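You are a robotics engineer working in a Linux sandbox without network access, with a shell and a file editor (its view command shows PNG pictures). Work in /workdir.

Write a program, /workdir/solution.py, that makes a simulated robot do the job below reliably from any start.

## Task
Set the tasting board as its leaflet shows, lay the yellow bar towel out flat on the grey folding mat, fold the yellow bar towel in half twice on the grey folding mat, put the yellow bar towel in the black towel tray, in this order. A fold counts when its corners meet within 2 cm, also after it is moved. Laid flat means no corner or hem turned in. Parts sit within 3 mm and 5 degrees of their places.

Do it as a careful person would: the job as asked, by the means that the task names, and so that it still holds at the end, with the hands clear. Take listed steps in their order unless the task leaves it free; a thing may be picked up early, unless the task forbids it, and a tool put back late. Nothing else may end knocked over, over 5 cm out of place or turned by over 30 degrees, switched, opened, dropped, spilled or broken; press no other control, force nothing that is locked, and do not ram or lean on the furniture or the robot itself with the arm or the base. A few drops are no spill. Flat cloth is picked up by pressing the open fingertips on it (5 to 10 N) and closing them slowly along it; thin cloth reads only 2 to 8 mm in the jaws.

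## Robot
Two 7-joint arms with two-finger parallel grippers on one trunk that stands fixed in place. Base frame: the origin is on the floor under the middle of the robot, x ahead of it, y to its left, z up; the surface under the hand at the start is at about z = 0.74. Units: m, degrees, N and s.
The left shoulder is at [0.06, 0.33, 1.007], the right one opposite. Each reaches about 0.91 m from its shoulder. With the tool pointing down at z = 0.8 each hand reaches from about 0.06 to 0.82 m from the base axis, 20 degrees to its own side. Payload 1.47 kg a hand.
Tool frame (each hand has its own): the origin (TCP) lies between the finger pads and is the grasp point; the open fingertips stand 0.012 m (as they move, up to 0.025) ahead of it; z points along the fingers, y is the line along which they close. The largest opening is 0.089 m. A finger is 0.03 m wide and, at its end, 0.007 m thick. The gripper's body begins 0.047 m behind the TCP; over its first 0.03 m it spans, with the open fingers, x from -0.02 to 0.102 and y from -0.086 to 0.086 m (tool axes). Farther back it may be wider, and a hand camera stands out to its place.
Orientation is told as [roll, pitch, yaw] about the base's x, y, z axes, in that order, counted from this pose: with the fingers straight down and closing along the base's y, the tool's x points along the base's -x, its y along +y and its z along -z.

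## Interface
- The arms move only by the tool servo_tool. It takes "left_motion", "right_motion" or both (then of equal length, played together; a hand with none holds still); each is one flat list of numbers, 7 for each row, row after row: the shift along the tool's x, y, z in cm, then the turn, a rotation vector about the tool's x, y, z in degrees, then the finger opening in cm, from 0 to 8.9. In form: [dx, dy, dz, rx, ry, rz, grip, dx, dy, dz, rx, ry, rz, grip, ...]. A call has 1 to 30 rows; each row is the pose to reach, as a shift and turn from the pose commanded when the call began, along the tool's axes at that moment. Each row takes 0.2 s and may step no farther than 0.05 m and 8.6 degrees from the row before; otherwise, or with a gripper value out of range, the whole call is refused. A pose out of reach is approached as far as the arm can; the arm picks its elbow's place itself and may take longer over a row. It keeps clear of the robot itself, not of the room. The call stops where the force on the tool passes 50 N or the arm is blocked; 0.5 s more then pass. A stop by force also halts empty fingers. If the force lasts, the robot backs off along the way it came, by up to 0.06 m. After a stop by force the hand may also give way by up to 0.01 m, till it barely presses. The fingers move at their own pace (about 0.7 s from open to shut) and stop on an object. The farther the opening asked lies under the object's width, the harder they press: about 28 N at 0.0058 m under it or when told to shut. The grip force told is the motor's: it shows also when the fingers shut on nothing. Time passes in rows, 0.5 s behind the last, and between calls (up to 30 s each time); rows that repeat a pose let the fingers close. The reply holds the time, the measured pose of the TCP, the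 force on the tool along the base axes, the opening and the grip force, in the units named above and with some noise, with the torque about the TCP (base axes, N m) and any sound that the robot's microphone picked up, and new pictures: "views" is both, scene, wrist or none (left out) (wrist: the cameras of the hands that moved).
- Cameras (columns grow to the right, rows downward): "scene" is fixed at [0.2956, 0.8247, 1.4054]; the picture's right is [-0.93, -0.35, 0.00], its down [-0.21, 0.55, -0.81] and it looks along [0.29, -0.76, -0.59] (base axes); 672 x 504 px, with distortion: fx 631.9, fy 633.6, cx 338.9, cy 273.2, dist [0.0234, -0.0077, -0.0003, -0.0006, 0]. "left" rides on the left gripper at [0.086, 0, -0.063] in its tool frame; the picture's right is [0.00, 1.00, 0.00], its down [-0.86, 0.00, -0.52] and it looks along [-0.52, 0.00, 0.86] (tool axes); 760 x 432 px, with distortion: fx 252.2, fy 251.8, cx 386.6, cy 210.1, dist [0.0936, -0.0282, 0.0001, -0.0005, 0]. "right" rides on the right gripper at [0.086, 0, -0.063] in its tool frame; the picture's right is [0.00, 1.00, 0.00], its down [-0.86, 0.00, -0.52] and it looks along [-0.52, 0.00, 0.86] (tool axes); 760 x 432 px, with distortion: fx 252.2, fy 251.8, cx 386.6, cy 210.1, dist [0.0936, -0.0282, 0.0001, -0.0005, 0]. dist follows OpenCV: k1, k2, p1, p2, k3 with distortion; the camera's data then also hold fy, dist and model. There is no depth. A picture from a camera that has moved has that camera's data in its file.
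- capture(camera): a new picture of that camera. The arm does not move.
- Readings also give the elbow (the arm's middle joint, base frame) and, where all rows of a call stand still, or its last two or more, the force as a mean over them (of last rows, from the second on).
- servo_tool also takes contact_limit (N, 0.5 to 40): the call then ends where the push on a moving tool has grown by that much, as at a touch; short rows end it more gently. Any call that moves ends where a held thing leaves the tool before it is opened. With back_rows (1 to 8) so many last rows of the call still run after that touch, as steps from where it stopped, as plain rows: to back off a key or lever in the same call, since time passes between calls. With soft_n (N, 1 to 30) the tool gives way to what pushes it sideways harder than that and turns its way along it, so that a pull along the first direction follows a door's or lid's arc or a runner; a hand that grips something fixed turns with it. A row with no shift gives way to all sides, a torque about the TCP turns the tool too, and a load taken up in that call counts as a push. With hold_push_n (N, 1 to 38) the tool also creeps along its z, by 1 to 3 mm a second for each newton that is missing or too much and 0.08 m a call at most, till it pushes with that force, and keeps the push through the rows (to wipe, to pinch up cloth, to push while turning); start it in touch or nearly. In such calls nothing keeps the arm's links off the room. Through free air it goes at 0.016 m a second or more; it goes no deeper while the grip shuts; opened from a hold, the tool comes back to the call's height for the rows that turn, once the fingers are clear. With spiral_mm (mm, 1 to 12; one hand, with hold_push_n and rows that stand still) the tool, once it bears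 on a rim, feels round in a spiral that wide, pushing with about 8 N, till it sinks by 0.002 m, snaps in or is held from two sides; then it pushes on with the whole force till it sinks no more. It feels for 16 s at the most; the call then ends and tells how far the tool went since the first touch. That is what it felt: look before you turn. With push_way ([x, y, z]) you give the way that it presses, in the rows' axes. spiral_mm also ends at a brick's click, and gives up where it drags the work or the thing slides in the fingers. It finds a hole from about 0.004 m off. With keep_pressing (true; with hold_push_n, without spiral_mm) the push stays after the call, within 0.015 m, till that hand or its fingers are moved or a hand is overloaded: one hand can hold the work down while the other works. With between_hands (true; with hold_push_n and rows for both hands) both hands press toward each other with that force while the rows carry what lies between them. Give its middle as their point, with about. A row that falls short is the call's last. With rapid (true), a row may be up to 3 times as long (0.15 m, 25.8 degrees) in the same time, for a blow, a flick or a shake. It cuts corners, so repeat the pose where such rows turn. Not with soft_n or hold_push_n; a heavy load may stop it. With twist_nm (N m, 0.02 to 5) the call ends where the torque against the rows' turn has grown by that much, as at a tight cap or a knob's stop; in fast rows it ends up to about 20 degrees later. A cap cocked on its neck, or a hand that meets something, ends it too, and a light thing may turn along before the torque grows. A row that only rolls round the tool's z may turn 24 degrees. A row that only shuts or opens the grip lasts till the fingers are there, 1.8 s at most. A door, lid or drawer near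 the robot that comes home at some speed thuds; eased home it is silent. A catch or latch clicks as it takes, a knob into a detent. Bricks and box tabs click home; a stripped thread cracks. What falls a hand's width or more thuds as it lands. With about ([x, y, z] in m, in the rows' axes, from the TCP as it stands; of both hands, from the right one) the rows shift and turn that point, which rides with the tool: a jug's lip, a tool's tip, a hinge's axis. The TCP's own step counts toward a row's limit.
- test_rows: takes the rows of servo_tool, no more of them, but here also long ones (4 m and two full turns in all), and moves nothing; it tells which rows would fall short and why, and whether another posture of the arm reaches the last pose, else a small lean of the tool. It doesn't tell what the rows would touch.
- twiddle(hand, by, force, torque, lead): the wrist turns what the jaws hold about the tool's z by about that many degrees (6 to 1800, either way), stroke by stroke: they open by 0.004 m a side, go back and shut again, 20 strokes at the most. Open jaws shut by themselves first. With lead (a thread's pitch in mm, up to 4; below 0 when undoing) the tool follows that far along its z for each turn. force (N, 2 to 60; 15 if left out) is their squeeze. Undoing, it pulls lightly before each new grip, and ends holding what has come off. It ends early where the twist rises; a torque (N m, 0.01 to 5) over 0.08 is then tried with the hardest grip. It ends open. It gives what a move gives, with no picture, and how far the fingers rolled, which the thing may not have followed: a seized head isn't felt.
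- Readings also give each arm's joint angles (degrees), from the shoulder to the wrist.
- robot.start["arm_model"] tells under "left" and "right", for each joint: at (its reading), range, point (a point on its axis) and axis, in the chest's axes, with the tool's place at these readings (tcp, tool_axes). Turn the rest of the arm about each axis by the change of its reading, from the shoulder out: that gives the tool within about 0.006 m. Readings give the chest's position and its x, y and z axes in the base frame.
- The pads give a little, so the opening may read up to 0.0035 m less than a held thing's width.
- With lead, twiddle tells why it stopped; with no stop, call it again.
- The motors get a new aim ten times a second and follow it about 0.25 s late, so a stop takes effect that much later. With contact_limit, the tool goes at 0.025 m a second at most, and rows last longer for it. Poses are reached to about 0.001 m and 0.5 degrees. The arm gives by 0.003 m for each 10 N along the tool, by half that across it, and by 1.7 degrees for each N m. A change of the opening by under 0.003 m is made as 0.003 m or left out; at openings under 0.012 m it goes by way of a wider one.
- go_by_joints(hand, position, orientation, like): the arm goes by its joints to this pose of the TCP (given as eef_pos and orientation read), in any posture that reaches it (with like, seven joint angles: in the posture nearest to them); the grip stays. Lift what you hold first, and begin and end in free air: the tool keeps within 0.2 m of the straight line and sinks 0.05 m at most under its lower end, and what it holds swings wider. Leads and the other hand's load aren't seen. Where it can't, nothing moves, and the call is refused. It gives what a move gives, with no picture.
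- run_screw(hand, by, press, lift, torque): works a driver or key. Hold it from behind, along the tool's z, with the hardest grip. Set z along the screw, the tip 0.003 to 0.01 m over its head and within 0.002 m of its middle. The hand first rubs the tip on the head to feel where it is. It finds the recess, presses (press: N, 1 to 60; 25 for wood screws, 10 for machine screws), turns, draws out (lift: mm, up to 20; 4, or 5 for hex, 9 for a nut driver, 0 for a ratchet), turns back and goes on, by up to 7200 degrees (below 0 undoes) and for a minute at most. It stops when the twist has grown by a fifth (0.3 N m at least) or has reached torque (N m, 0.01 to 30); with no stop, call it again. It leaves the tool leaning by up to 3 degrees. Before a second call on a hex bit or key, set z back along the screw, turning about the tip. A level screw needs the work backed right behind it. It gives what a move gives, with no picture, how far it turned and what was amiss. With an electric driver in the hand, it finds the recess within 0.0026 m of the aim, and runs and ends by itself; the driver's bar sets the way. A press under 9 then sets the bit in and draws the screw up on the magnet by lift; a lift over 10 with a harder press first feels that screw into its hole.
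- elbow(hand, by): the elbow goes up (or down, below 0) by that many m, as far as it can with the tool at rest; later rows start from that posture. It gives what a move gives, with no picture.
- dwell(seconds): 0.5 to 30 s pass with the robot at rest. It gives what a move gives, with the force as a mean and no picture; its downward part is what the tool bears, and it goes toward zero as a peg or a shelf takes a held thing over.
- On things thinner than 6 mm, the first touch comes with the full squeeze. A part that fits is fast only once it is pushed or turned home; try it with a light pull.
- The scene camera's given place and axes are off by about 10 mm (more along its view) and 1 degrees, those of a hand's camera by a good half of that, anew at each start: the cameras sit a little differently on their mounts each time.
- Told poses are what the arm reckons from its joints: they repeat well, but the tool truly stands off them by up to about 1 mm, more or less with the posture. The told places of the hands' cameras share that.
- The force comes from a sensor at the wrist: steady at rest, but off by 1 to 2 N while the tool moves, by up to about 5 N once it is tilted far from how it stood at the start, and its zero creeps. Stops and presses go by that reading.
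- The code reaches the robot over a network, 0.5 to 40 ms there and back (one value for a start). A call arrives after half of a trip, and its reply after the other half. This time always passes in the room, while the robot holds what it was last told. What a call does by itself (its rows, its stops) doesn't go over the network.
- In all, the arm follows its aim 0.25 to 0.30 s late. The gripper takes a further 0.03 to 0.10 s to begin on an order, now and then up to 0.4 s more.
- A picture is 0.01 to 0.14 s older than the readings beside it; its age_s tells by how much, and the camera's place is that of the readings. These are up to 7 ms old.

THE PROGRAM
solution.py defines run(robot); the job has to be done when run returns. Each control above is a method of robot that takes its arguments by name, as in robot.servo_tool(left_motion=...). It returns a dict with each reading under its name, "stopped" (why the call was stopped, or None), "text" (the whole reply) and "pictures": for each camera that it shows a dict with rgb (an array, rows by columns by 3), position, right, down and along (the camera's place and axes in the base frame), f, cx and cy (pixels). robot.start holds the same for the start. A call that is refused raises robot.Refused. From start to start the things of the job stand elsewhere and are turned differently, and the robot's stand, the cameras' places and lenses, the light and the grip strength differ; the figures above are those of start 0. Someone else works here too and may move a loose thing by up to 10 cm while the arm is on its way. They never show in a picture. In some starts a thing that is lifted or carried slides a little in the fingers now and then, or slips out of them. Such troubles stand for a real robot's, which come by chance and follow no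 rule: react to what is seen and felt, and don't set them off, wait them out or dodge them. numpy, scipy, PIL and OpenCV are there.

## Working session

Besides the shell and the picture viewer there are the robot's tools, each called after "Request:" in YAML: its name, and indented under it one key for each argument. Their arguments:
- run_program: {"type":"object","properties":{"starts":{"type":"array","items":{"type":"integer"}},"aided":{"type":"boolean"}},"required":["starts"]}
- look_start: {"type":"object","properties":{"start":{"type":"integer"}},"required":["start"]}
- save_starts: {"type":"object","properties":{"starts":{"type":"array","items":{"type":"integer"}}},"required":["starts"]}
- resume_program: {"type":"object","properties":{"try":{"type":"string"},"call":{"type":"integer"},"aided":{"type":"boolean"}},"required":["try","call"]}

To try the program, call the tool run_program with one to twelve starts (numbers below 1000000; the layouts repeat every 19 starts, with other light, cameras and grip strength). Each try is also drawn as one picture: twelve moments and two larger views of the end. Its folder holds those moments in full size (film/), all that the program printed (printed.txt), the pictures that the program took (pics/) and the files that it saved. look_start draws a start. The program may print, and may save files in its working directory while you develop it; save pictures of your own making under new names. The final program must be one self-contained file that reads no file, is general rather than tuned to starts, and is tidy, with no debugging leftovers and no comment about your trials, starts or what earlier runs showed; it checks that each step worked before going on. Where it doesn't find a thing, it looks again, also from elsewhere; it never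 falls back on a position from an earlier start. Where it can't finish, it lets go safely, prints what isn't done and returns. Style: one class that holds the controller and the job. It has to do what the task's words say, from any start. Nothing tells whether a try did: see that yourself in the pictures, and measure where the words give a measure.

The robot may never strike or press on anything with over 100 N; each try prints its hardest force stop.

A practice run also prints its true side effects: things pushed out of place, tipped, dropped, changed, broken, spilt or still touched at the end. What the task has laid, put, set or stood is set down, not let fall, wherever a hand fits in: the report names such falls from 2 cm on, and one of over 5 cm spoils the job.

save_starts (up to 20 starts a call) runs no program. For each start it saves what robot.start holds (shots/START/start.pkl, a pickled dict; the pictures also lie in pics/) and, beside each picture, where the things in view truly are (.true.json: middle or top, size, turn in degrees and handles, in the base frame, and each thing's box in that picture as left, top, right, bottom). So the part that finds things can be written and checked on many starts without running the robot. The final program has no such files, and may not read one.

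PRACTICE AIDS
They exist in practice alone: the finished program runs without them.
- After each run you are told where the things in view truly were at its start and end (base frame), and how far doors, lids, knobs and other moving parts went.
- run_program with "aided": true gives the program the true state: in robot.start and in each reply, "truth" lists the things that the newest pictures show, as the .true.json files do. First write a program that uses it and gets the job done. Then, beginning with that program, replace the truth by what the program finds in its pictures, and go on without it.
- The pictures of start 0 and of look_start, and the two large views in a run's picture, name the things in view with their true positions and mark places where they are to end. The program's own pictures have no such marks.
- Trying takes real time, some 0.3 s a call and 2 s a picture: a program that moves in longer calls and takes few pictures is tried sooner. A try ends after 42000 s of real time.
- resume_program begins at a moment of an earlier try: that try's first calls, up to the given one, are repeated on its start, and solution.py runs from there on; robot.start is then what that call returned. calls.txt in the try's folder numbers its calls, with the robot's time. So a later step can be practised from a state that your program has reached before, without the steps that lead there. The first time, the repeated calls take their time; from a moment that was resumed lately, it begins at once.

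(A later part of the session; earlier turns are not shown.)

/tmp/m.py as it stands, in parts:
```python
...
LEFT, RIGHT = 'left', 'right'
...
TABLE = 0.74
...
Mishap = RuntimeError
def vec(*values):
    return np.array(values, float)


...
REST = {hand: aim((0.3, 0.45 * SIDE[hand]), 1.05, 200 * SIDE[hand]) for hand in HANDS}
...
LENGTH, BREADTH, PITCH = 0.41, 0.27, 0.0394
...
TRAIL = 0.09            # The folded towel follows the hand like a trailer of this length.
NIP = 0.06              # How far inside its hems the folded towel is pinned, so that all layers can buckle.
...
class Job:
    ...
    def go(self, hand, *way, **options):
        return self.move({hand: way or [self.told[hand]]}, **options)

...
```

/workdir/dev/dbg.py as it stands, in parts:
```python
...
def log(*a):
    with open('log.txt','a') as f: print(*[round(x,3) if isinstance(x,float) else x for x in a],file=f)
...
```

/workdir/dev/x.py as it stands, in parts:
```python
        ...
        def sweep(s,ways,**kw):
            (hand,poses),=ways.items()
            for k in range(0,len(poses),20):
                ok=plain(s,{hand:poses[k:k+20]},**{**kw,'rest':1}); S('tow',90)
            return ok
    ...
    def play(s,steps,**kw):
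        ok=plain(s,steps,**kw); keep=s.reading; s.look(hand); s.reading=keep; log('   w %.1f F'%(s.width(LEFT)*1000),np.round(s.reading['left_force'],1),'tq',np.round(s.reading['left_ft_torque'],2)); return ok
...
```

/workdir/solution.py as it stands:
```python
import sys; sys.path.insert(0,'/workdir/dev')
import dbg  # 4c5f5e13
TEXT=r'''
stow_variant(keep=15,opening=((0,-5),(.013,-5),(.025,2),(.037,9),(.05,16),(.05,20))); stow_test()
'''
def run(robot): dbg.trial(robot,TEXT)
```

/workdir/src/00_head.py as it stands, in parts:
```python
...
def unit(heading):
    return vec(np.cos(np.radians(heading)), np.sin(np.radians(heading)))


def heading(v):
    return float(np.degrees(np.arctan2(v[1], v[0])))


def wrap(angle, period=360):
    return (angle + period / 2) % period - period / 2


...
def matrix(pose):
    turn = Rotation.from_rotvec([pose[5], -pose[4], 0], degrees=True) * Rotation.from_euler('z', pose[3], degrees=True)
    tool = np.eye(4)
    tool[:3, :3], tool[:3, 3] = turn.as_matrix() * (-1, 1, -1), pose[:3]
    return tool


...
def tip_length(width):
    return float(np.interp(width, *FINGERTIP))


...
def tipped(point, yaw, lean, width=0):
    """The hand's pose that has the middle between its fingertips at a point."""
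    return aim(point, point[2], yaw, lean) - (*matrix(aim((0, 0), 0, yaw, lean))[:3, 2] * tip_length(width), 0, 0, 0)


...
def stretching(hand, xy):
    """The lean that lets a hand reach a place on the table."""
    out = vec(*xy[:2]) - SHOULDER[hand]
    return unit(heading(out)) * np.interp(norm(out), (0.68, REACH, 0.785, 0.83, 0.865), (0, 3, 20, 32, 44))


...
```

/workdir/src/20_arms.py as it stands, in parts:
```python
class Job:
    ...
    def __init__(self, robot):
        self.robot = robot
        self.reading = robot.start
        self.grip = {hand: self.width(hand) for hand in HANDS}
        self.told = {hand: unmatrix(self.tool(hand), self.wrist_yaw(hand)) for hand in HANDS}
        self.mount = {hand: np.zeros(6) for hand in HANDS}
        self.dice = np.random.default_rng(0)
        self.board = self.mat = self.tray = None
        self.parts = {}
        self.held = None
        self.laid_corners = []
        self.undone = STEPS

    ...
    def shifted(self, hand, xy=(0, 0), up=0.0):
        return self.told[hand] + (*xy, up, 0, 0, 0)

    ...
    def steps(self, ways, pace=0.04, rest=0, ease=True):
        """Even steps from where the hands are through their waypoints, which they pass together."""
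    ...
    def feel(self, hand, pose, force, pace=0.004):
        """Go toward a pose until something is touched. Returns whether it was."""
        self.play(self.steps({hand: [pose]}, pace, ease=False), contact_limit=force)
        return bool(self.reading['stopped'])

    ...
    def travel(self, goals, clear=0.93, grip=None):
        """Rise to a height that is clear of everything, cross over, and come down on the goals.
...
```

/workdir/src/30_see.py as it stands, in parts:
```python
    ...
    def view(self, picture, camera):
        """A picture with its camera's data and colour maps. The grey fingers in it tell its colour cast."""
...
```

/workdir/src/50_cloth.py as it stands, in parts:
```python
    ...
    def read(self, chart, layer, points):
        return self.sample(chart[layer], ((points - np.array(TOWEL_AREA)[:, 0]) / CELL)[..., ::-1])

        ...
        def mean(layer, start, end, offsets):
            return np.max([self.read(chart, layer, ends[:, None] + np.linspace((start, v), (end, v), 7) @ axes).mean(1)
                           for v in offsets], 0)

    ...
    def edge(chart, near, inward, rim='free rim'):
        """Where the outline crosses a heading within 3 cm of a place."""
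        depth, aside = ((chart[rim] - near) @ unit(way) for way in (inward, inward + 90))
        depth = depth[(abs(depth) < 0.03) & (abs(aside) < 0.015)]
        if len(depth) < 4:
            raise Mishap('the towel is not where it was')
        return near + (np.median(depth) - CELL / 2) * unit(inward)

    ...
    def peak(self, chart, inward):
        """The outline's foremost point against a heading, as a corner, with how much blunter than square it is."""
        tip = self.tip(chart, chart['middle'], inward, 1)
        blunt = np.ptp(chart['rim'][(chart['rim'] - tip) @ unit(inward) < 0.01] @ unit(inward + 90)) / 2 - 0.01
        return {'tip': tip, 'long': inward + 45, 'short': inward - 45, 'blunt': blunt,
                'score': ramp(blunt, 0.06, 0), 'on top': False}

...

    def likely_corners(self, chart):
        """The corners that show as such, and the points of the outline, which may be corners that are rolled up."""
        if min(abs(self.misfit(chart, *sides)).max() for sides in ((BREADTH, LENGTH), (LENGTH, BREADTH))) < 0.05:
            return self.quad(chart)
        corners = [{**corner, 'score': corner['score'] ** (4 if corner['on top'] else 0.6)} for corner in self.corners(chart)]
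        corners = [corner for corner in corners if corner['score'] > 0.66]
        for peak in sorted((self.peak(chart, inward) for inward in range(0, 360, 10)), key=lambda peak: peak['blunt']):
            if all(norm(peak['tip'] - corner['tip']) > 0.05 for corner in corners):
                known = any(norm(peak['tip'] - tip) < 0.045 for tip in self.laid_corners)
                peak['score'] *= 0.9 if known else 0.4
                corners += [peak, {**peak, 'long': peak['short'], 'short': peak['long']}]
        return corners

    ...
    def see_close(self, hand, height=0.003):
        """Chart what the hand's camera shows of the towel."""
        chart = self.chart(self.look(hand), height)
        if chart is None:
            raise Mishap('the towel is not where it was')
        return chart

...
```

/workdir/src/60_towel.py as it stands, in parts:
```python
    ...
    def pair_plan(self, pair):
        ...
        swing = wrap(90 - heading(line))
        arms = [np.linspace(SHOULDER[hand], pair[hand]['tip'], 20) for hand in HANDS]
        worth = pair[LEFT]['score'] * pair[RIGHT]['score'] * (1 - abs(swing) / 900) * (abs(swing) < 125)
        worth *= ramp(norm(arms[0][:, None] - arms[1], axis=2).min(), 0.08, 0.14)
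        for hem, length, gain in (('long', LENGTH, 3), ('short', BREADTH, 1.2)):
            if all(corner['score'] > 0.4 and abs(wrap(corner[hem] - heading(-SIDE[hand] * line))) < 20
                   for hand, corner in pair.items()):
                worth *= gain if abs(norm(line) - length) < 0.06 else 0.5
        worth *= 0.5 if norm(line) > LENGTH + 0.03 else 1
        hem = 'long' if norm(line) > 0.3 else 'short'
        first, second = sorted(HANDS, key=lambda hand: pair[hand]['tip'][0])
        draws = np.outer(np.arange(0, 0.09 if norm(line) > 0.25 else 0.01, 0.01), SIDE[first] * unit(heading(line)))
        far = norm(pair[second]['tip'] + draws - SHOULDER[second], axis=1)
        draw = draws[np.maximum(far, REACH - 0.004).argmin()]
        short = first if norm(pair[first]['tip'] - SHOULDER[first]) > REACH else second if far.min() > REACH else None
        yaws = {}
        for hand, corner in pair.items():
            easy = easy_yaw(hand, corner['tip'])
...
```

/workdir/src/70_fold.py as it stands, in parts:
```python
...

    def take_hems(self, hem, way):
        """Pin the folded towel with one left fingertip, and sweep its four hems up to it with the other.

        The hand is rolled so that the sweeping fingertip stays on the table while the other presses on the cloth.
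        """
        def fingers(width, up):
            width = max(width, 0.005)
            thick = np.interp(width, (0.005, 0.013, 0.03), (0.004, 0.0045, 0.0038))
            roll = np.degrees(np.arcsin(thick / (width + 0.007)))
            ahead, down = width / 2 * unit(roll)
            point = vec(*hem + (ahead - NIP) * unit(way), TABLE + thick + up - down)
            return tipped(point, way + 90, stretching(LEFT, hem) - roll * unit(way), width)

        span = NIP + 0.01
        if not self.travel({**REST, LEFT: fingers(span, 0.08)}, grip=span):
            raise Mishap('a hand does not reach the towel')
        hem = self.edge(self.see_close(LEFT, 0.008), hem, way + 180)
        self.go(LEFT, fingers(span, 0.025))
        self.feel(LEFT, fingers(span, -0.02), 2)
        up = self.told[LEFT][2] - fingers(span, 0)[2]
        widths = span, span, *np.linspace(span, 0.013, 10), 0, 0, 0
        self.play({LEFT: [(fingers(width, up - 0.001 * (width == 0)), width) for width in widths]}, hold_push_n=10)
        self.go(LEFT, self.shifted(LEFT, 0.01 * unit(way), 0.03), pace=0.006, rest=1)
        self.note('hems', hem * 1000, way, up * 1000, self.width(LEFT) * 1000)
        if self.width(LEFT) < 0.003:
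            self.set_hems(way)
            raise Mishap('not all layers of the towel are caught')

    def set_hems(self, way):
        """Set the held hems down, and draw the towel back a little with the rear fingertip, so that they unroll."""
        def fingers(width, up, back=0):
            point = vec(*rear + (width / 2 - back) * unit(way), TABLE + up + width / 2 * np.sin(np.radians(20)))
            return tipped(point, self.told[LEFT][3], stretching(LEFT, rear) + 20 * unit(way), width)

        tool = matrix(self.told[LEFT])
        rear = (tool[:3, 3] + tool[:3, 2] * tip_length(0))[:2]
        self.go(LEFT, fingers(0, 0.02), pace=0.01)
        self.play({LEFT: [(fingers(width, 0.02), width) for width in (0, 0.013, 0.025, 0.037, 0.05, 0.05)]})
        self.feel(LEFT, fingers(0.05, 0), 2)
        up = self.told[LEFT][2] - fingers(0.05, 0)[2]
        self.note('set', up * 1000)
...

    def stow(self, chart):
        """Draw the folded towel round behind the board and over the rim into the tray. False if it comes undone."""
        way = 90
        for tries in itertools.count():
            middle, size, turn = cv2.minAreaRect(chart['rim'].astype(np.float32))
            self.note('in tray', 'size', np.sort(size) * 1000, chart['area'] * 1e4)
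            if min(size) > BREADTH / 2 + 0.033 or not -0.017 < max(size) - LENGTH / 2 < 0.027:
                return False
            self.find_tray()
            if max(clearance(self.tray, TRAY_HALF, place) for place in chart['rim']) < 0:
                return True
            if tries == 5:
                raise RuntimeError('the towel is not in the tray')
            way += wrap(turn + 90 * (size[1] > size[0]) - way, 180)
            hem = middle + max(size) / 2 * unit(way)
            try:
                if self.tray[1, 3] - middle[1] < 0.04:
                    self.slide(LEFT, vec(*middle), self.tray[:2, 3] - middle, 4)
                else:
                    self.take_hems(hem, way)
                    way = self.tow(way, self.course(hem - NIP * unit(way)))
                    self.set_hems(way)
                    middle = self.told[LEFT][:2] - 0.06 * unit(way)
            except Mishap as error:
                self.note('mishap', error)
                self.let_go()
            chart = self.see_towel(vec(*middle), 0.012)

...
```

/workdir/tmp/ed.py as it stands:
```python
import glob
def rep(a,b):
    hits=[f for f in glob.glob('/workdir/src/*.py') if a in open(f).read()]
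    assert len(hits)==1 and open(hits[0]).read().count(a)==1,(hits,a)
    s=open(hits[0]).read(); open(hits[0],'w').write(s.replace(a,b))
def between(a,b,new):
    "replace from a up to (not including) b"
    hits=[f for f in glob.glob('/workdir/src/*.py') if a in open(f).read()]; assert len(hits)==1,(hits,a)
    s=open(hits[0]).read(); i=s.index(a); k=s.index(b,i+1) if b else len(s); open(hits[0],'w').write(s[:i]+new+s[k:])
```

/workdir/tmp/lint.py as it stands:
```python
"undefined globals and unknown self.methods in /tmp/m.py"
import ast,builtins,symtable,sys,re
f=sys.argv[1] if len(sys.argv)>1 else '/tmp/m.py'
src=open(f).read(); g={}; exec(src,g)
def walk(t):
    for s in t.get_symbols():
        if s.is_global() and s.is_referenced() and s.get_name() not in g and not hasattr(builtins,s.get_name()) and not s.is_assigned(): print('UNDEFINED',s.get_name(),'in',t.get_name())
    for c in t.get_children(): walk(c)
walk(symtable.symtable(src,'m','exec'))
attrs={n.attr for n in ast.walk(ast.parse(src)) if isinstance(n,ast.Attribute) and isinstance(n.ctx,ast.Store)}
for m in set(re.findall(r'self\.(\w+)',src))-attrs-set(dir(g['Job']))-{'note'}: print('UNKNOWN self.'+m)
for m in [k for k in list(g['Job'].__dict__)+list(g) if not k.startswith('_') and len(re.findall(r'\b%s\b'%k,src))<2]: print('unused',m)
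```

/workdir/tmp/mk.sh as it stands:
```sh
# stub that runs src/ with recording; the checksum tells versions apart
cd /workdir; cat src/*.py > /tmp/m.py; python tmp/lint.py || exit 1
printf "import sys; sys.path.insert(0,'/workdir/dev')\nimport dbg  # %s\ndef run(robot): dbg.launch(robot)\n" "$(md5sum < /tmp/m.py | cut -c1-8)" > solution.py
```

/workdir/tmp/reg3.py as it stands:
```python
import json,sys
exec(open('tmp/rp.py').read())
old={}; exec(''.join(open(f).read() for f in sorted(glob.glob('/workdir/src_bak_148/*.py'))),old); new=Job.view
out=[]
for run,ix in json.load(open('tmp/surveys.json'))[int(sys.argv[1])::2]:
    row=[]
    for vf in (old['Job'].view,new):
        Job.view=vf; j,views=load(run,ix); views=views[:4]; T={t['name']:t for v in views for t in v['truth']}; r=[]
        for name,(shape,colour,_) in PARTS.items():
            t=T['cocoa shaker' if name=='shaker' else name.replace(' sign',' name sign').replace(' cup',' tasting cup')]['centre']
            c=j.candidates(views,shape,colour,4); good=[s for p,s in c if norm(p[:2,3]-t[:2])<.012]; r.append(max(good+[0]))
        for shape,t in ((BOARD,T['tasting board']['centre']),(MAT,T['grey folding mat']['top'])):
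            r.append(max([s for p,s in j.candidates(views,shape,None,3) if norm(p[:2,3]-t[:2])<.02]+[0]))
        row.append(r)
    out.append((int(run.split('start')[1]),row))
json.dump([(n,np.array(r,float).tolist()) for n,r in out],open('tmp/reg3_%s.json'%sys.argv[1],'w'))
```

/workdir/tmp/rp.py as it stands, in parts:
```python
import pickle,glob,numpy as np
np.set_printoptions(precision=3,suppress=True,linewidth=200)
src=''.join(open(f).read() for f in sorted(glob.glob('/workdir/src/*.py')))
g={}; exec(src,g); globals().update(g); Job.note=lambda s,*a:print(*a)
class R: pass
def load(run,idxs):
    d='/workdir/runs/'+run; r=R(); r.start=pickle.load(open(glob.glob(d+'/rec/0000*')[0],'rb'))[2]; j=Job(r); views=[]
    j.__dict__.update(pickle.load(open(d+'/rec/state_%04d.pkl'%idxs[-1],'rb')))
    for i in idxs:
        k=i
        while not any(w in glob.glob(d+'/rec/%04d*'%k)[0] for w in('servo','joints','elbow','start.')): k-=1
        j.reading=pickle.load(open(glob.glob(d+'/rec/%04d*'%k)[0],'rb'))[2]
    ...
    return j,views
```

```bash
cd /workdir/tmp && python - <<'E'
from ed import *
between('''    def take_hems(self, hem, way):''','''    def stow(self, chart):''','''    def take_hems(self, hem, way):
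        """Pin the folded towel with one left fingertip, and sweep its four hems up to it with the other.

        The hand is rolled so that the sweeping fingertip stays on the table while the other presses on the cloth.
        It rises a little before it shuts, since the pinned cloth would wedge the fingers apart.
        """
        def fingers(width, up):
            width = max(width, 0.005)
            thick = np.interp(width, (0.005, 0.013, 0.03), (0.004, 0.0045, 0.0038))
            roll = np.degrees(np.arcsin(thick / (width + 0.007)))
            ahead, down = width / 2 * unit(roll)
            point = vec(*hem + (ahead - NIP) * unit(way), TABLE + thick + up - down)
            return tipped(point, way + 90, stretching(LEFT, hem) - roll * unit(way), width)

        span = NIP + 0.01
        if not self.travel({**REST, LEFT: fingers(span, 0.08)}, grip=span):
            raise Mishap('a hand does not reach the towel')
        hem = self.edge(self.see_close(LEFT, 0.008), hem, way + 180)
        self.go(LEFT, fingers(span, 0.025))
        self.feel(LEFT, fingers(span, -0.02), 2)
        up = self.told[LEFT][2] - fingers(span, 0)[2]
        widths = span, span, *np.linspace(span, 0.013, 10), 0.013
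        self.play({LEFT: [(fingers(width, up), width) for width in widths]}, hold_push_n=10)
        for gap, up in ((0.013, 0.007), (0.017, 0.011), (0.02, 0.015)):
            self.play({LEFT: [(fingers(width, up), width) for width in (gap, gap, gap, 0, 0, 0)]})
            self.note('nip', self.width(LEFT) * 1000)
            if self.width(LEFT) < 0.0075:
                break
        self.go(LEFT, self.shifted(LEFT, 0.01 * unit(way), 0.03 - up), pace=0.006, rest=1)
        self.note('hems', hem * 1000, way, up * 1000, self.width(LEFT) * 1000)
        if self.width(LEFT) < 0.003:
            self.set_hems(way)
            raise Mishap('not all layers of the towel are caught')

    def set_hems(self, way):
        """Let the held hems sink forward, and draw the towel back a little with the rear fingertip, so that they unroll."""
        def fingers(width, up, back=0):
            lean = np.interp(width, (0.013, 0.05), (-5, 20))
            point = vec(*rear + (width / 2 - back) * unit(way), TABLE + up + width / 2 * unit(lean)[1])
            return tipped(point, self.told[LEFT][3], stretching(LEFT, rear) + lean * unit(way), width)

        tool = matrix(self.told[LEFT])
        rear = (tool[:3, 3] + tool[:3, 2] * tip_length(0))[:2]
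        self.go(LEFT, fingers(0, 0.02), pace=0.01)
        self.play({LEFT: [(fingers(width, 0.02), width) for width in (0, *np.linspace(0.013, 0.05, 5), 0.05)]})
        self.feel(LEFT, fingers(0.05, 0), 2)
        up = self.told[LEFT][2] - fingers(0.05, 0)[2]
        self.note('set', up * 1000)
        self.play(self.steps({LEFT: [fingers(0.05, up, 0.015)]}, pace=0.004), hold_push_n=3)
        self.go(LEFT, self.shifted(LEFT, up=0.08), pace=0.02)

    def tow(self, way, knots):
        """Draw the folded towel by its hems through (x, y, height) knots. Returns its heading then.

        It stays flat, since its halves would slide apart if they hung. The hand turns as the towel trails it,
        and leans so that the hems do not flop back.
        """
        tool = matrix(self.told[LEFT])
        knots = np.array([tool[:3, 3] + tool[:3, 2] * tip_length(0) - (0, 0, TABLE), *knots])
        marks = np.r_[0, np.cumsum(norm(np.diff(knots, axis=0), axis=1))]
        tail, poses = knots[0, :2] - TRAIL * unit(way), []
        for mark in np.linspace(0, marks[-1], int(marks[-1] / 0.005) + 2)[1:]:
            *xy, up = (np.interp(mark, marks, values) for values in knots.T)
            way += wrap(heading(xy - tail) - way)
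            tail = xy - TRAIL * unit(way)
            poses.append(tipped(vec(*xy, TABLE + up), way + 90, stretching(LEFT, xy + 0.06 * unit(way)) - 16 * unit(way)))
        self.sweep({LEFT: poses}, pace=0.012, rest=2)
        self.note('towed', way, self.width(LEFT) * 1000)
        return way

''')
rep('''        worth *= 0.5 if norm(line) > LENGTH + 0.03 else 1
''','''        if norm(line) > LENGTH + 0.03 or all(self.was_laid(corner, 0.07) for corner in pair.values()):
            worth *= 0.5
''')
rep('''                known = any(norm(peak['tip'] - tip) < 0.045 for tip in self.laid_corners)
                peak['score'] *= 0.9 if known else 0.4
''','''                peak['score'] *= 0.9 if self.was_laid(peak, 0.045) else 0.4
''')
rep('''    def likely_corners(self, chart):''','''    def was_laid(self, corner, slack):
        """Whether a hand has last let go of a corner near this one."""
        return any(norm(corner['tip'] - tip) < slack for tip in self.laid_corners)

    def likely_corners(self, chart):''')
E
cd /workdir; grep -c 'def stow' src/70_fold.py; grep -h clasp runs/14[68]*/log.txt | awk '{print $3}' | tr '\n' ' '; cat tmp/reg2.py; sh tmp/mk.sh
```

```text
1
3.0 2.8 2.9 2.9 2.8 2.7 2.4 2.8 2.8 2.7 2.8 2.7 2.2 2.4 2.7 3.0 2.7 3.7 2.9 2.9 3.1 2.8 import sys,re,os,random,json,time
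exec(open('tmp/rp.py').read())
old={}; exec(''.join(open(f).read() for f in sorted(glob.glob('/workdir/src_bak_146/*.py'))),old)
if sys.argv[1]=='list': items=[tuple(x) for x in json.load(open(sys.argv[2]))]
else:
    items=[]
    for d in sorted(sum((glob.glob('runs/%s*'%p) for p in sys.argv[2:]),[])):
        if not os.path.exists(d+'/log.txt'): continue
        L=open(d+'/log.txt').read().split('\n'); ix=[]
        for a,b in zip(L,L[1:]):
            if ' look ' in a and re.search(r'flat\?| corner |middles|FOLD|lifter|goal|hems|in tray|not where',b): ix.append(int(a.split()[0][1:]))
        random.seed(1); ix=ix[:1]+random.sample(ix[1:],min(len(ix[1:]),int(sys.argv[1])))
        items+=[(d[5:],i) for i in ix]
bad=[];ims=[]
for r,i in items:
    try: j,(v,)=load(r,[i])
    except Exception as e: continue
    a=old['Job'].chart(j,v); b=j.chart(v)
    if a is None and b is None: continue
    z=np.zeros((a or b)['cloth'].shape,bool); ca,cb=(z if c is None else c['cloth'] for c in (a,b))
    dif=ndimage.binary_opening(ca^cb,iterations=1).sum()
    if dif>12:
        bad.append((r,i)); lev=j.level(v,v['image'],TOWEL_AREA,.003,CELL).astype(np.uint8)
        lev[ca&~ndimage.binary_erosion(ca)]=(255,0,0); lev[cb&~ndimage.binary_erosion(cb)]=(0,0,255)
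        c=np.argwhere(ca^cb).mean(0).astype(int); c=np.clip(c,130,np.array(ca.shape)-130)
        im=np.ascontiguousarray(lev[c[0]-130:c[0]+130,c[1]-130:c[1]+130][::-1,::-1,::-1]); cv2.putText(im,'%s/%s #%d %d'%(r[:3],r[-3:],i,dif),(2,12),0,.4,(0,255,0)); ims.append((dif,im))
print(len(items),len(bad)); 
if sys.argv[1]!='list': json.dump(bad,open('tmp/bad.json','w'))
ims=[m for _,m in sorted(ims,key=lambda t:-t[0])][:24]; ims+=[ims[0]*0]*(-len(ims)%6)
cv2.imwrite('tmp/a.png',np.vstack([np.hstack(ims[k:k+6]) for k in range(0,len(ims),6)]))
```

```bash
cd /workdir && sed -e "s/src_bak_146/src_bak_148/" -e "s/    a=old\['Job'\].chart(j,v); b=j.chart(v)/    n_,kw_,o_=pickle.load(open(glob.glob('runs\/%s\/rec\/%04d*'%(r,i))[0],'rb')); a=old['Job'].chart(j,old['Job'].view(j,o_['pictures'][kw_['camera']],kw_['camera'])); b=j.chart(v)/" tmp/reg2.py > tmp/reg3.py && time python tmp/reg3.py 5 117 134 146 148
```

```text
282 4
real	1m0.576s
user	0m58.951s
sys	0m3.334s
```

View /workdir/tmp/a.png

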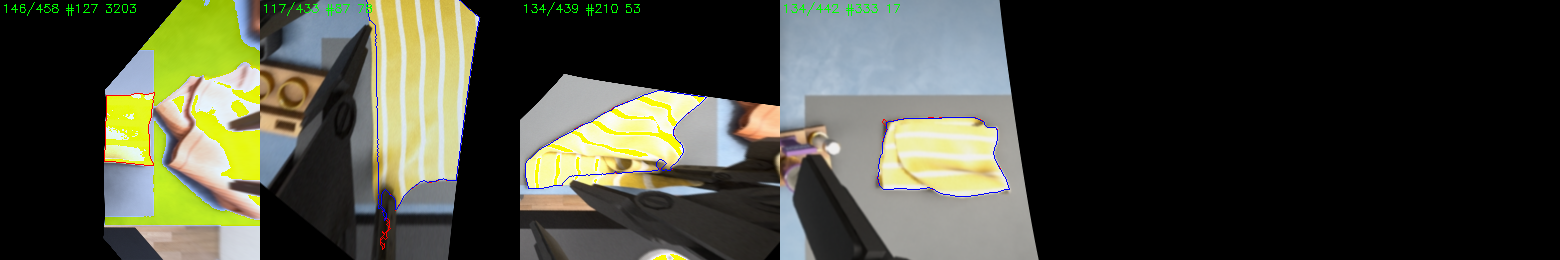

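```bash
cd /workdir && grep -n "def view" -A34 src/30_see.py; grep -n FINGER_COLOUR src/10*; python - <<'E'
exec(open('tmp/rp.py').read())
r='146_start458'; i=127
j,(v,)=load(r,[i]); print(v['rgb'].shape, (v['image'].mean((0,1))/v['rgb'].mean((0,1))), np.percentile(v['rgb'],99.5,(0,1)))
cv2.imwrite('tmp/a.png',v['rgb'][...,::-1]); print([l[:100] for l in open('runs/'+r+'/log.txt') if l.startswith('#12')])
for p in ((100,300),(120,250),(150,200),(80,330)): print(v['rgb'][p], v['image'][p])
E
```

```text
6:    def view(self, picture, camera):
7-        """A picture with its camera's data and colour maps. The grey fingers in it tell its colour cast."""
8-        view = dict(picture, camera=camera, tool=self.tool(camera), width=self.width(camera))
9-        view['axes'] = np.array([picture['right'], picture['down'], picture['along']])
10-        view['free'] = ~self.shadow(view, [(self.fingers(view['width']), view['tool'])])
11-        image = cv2.GaussianBlur(picture['rgb'].astype(np.float32), (0, 0), 0.7)
12-        cast = (np.median(image[ndimage.binary_erosion(~view['free'], iterations=10)], 0) + 1) / FINGER_COLOUR
13-        view['image'] = image / np.float32(cast / cast.mean()) ** 0.8
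14-        hue, sat, _ = cv2.split(cv2.cvtColor(view['image'] / 255, cv2.COLOR_RGB2HSV))
15-        value = image.max(2) / 255
16-        hue -= 8 * ramp(value, 0.92, 1) * (hue < 36)    # Glare turns orange toward yellow.
17-        for name, (middle, spread, least) in HUES.items():
18-            view[name] = ramp(abs(wrap(hue - middle)), 1.5 * spread, spread) * ramp(sat, least / 2, least)
19-        view['white'] = ramp(sat, 0.24, 0.12) * ramp(value, 0.2, 0.35)
20-        weakest = view['image'].min(2)
21-        view['pale'] = view['white'] * ramp(weakest / np.percentile(weakest, 99.8), 0.4, 0.9)
22-        red, _, blue = cv2.split(view['image'])
23-        cool = (blue - red) / (blue + red + 30)
24-        view['blue'] = ramp(cool - np.percentile(cool, 90), -0.11, -0.05)
25-        view['dark'] = ramp(value / np.percentile(value, 70), 0.9, 0.4)
26-        slopes = [cv2.Sobel(view['image'], -1, *way) for way in ((1, 0), (0, 1))]
27-        view['edge'] = ramp(norm(np.dstack(slopes), axis=2) / 8, 3, 15)
28-        return view
29-
30-    @staticmethod
31-    def fingers(width):
32-        tip = tip_length(width)
33-        return {'solids': [np.array([(x, side * (width / 2 + y), tip - back)
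34-                                     for back, thick in ((0, 0.007), (0.04, 0.02), (0.075, 0.04))
35-                                     for x in (-0.015, 0.015) for y in (0, thick)]) for side in (1, -1)]}
36-
37-    def project(self, view, points, mount=None):
38-        """Pixels of points of the base frame; mount is the camera's offset from its told place."""
39-        mount = self.mount[view['camera']] if mount is None else mount
40-        seen = (np.asarray(points) - view['position']) @ view['axes'].T - mount[3:]
18:FINGER_COLOUR = 1.03, 1, 0.965
(432, 760, 3) [0.908 0.977 1.147] [255. 255. 255.]
['#12 look left [[624,50,741],[678,-93,743],[664,-226,744],[616,-16,742]] top 765 open 0.44 d 152 215 ', '#124 look right [[483,-440,743],[489,-431,753],[485,-27,753],[485,-27,741]] top 758 open 0.52 d 14 1', '#127 look left [[483,-440,743],[489,-431,753],[485,-27,753],[485,-27,741]] top 758 open 0.52 d 14 12']
[161 164 166] [145.539 160.037 190.046]
[178 183 186] [161.629 178.701 213.004]
[208 179 155] [190.518 178.346 183.647]
[148 152 154] [133.958 147.889 175.589]
```

View /workdir/tmp/a.png

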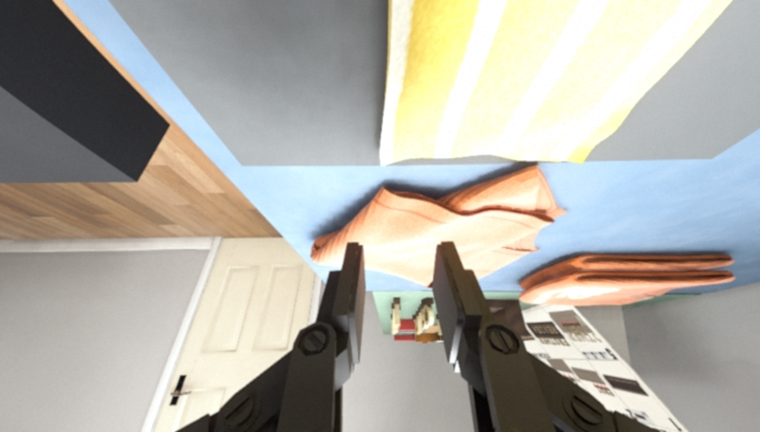

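```bash
cd /workdir/tmp && python - <<'E'
from ed import *
rep('''        """A picture with its camera's data and colour maps. The grey fingers in it tell its colour cast."""''','''        """A picture with its camera's data and colour maps. The grey fingers tell the camera's colour cast."""''')
rep('''        cast = (np.median(image[ndimage.binary_erosion(~view['free'], iterations=10)], 0) + 1) / FINGER_COLOUR
''','''        self.greys[camera].append(np.median(image[ndimage.binary_erosion(~view['free'], iterations=10)], 0) + 1)
        cast = np.median([grey / grey.mean() for grey in self.greys[camera]], 0) / FINGER_COLOUR
''')
rep('''        self.dice = np''','''        self.greys = {hand: [] for hand in HANDS}
        self.dice = np''')
E
cd /workdir; grep -n "state_" dev/dbg.py; python - <<'E'
exec(open('tmp/rp.py').read())
import re
for r in ('146_start458','148_start468','148_start457','148_start460','148_start461','148_start473'):
    for h in HANDS:
        ix=[int(l.split()[0][1:]) for l in open('runs/'+r+'/log.txt') if ' look '+h in l]
        if not ix: continue
        ix=ix[:5]+ix[5::max(1,len(ix)//7)]
        j,vs=load(r,ix); g=np.array([x/x.mean()/FINGER_COLOUR for x in j.greys[h]])
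        print(r[-3:],h[0],'R/B',np.round(g[:,0]/g[:,2],2),'G',np.round(g[:,1].mean(),2))
E
```

```text
12:        if s.job and name=='capture': pickle.dump({k:v for k,v in s.job.__dict__.items() if k not in('robot','reading')},open('rec/state_%04d.pkl'%s.n,'wb'))
458 l R/B [0.95 0.96 1.01 0.97 1.02 0.92 0.93 1.07 1.34 0.95 0.93 0.96] G 1.0
458 r R/B [1.12 1.07 1.04 1.06 1.04 1.05 1.07 1.07 1.07 1.44 1.1 ] G 0.99
468 l R/B [1.28 1.42 1.43 1.32 1.29 1.37 1.28 1.45 1.28 1.44 1.29 1.36] G 0.96
457 l R/B [1.12 1.14 1.14 1.11 1.14 1.11 1.14 1.05 1.05 1.14 1.02 1.04] G 1.01
457 r R/B [1.21 1.16 1.14 1.18 1.14 1.17 1.15 1.15 1.13 1.13 1.13] G 1.0
460 l R/B [0.91 0.92 0.95 0.91 0.92 0.92 0.97 0.94 0.93 0.9  0.91 1.23] G 1.01
460 r R/B [0.94 0.93 0.9  0.9  0.91 0.9  0.92 0.92 1.23 0.91 0.92 1.07] G 1.0
461 l R/B [1.02 1.07 1.08 1.07 1.05 1.05 1.02 1.01 0.94 1.02 1.09 1.02] G 0.99
461 r R/B [0.99 0.99 0.96 0.97 0.96 0.97 0.96 0.97 0.97 1.37 0.95] G 0.99
473 l R/B [0.9  0.9  0.94 0.93 0.94 0.86 0.97 0.93 0.9  0.87 0.87 0.92] G 0.99
473 r R/B [0.93 0.88 0.87 0.87 0.87 0.87 0.88 0.88 0.88 0.88 1.23 0.88] G 0.98
```

```bash
cd /workdir && sh tmp/mk.sh && cp -r src src_bak_154
```

```text
(no output)
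```

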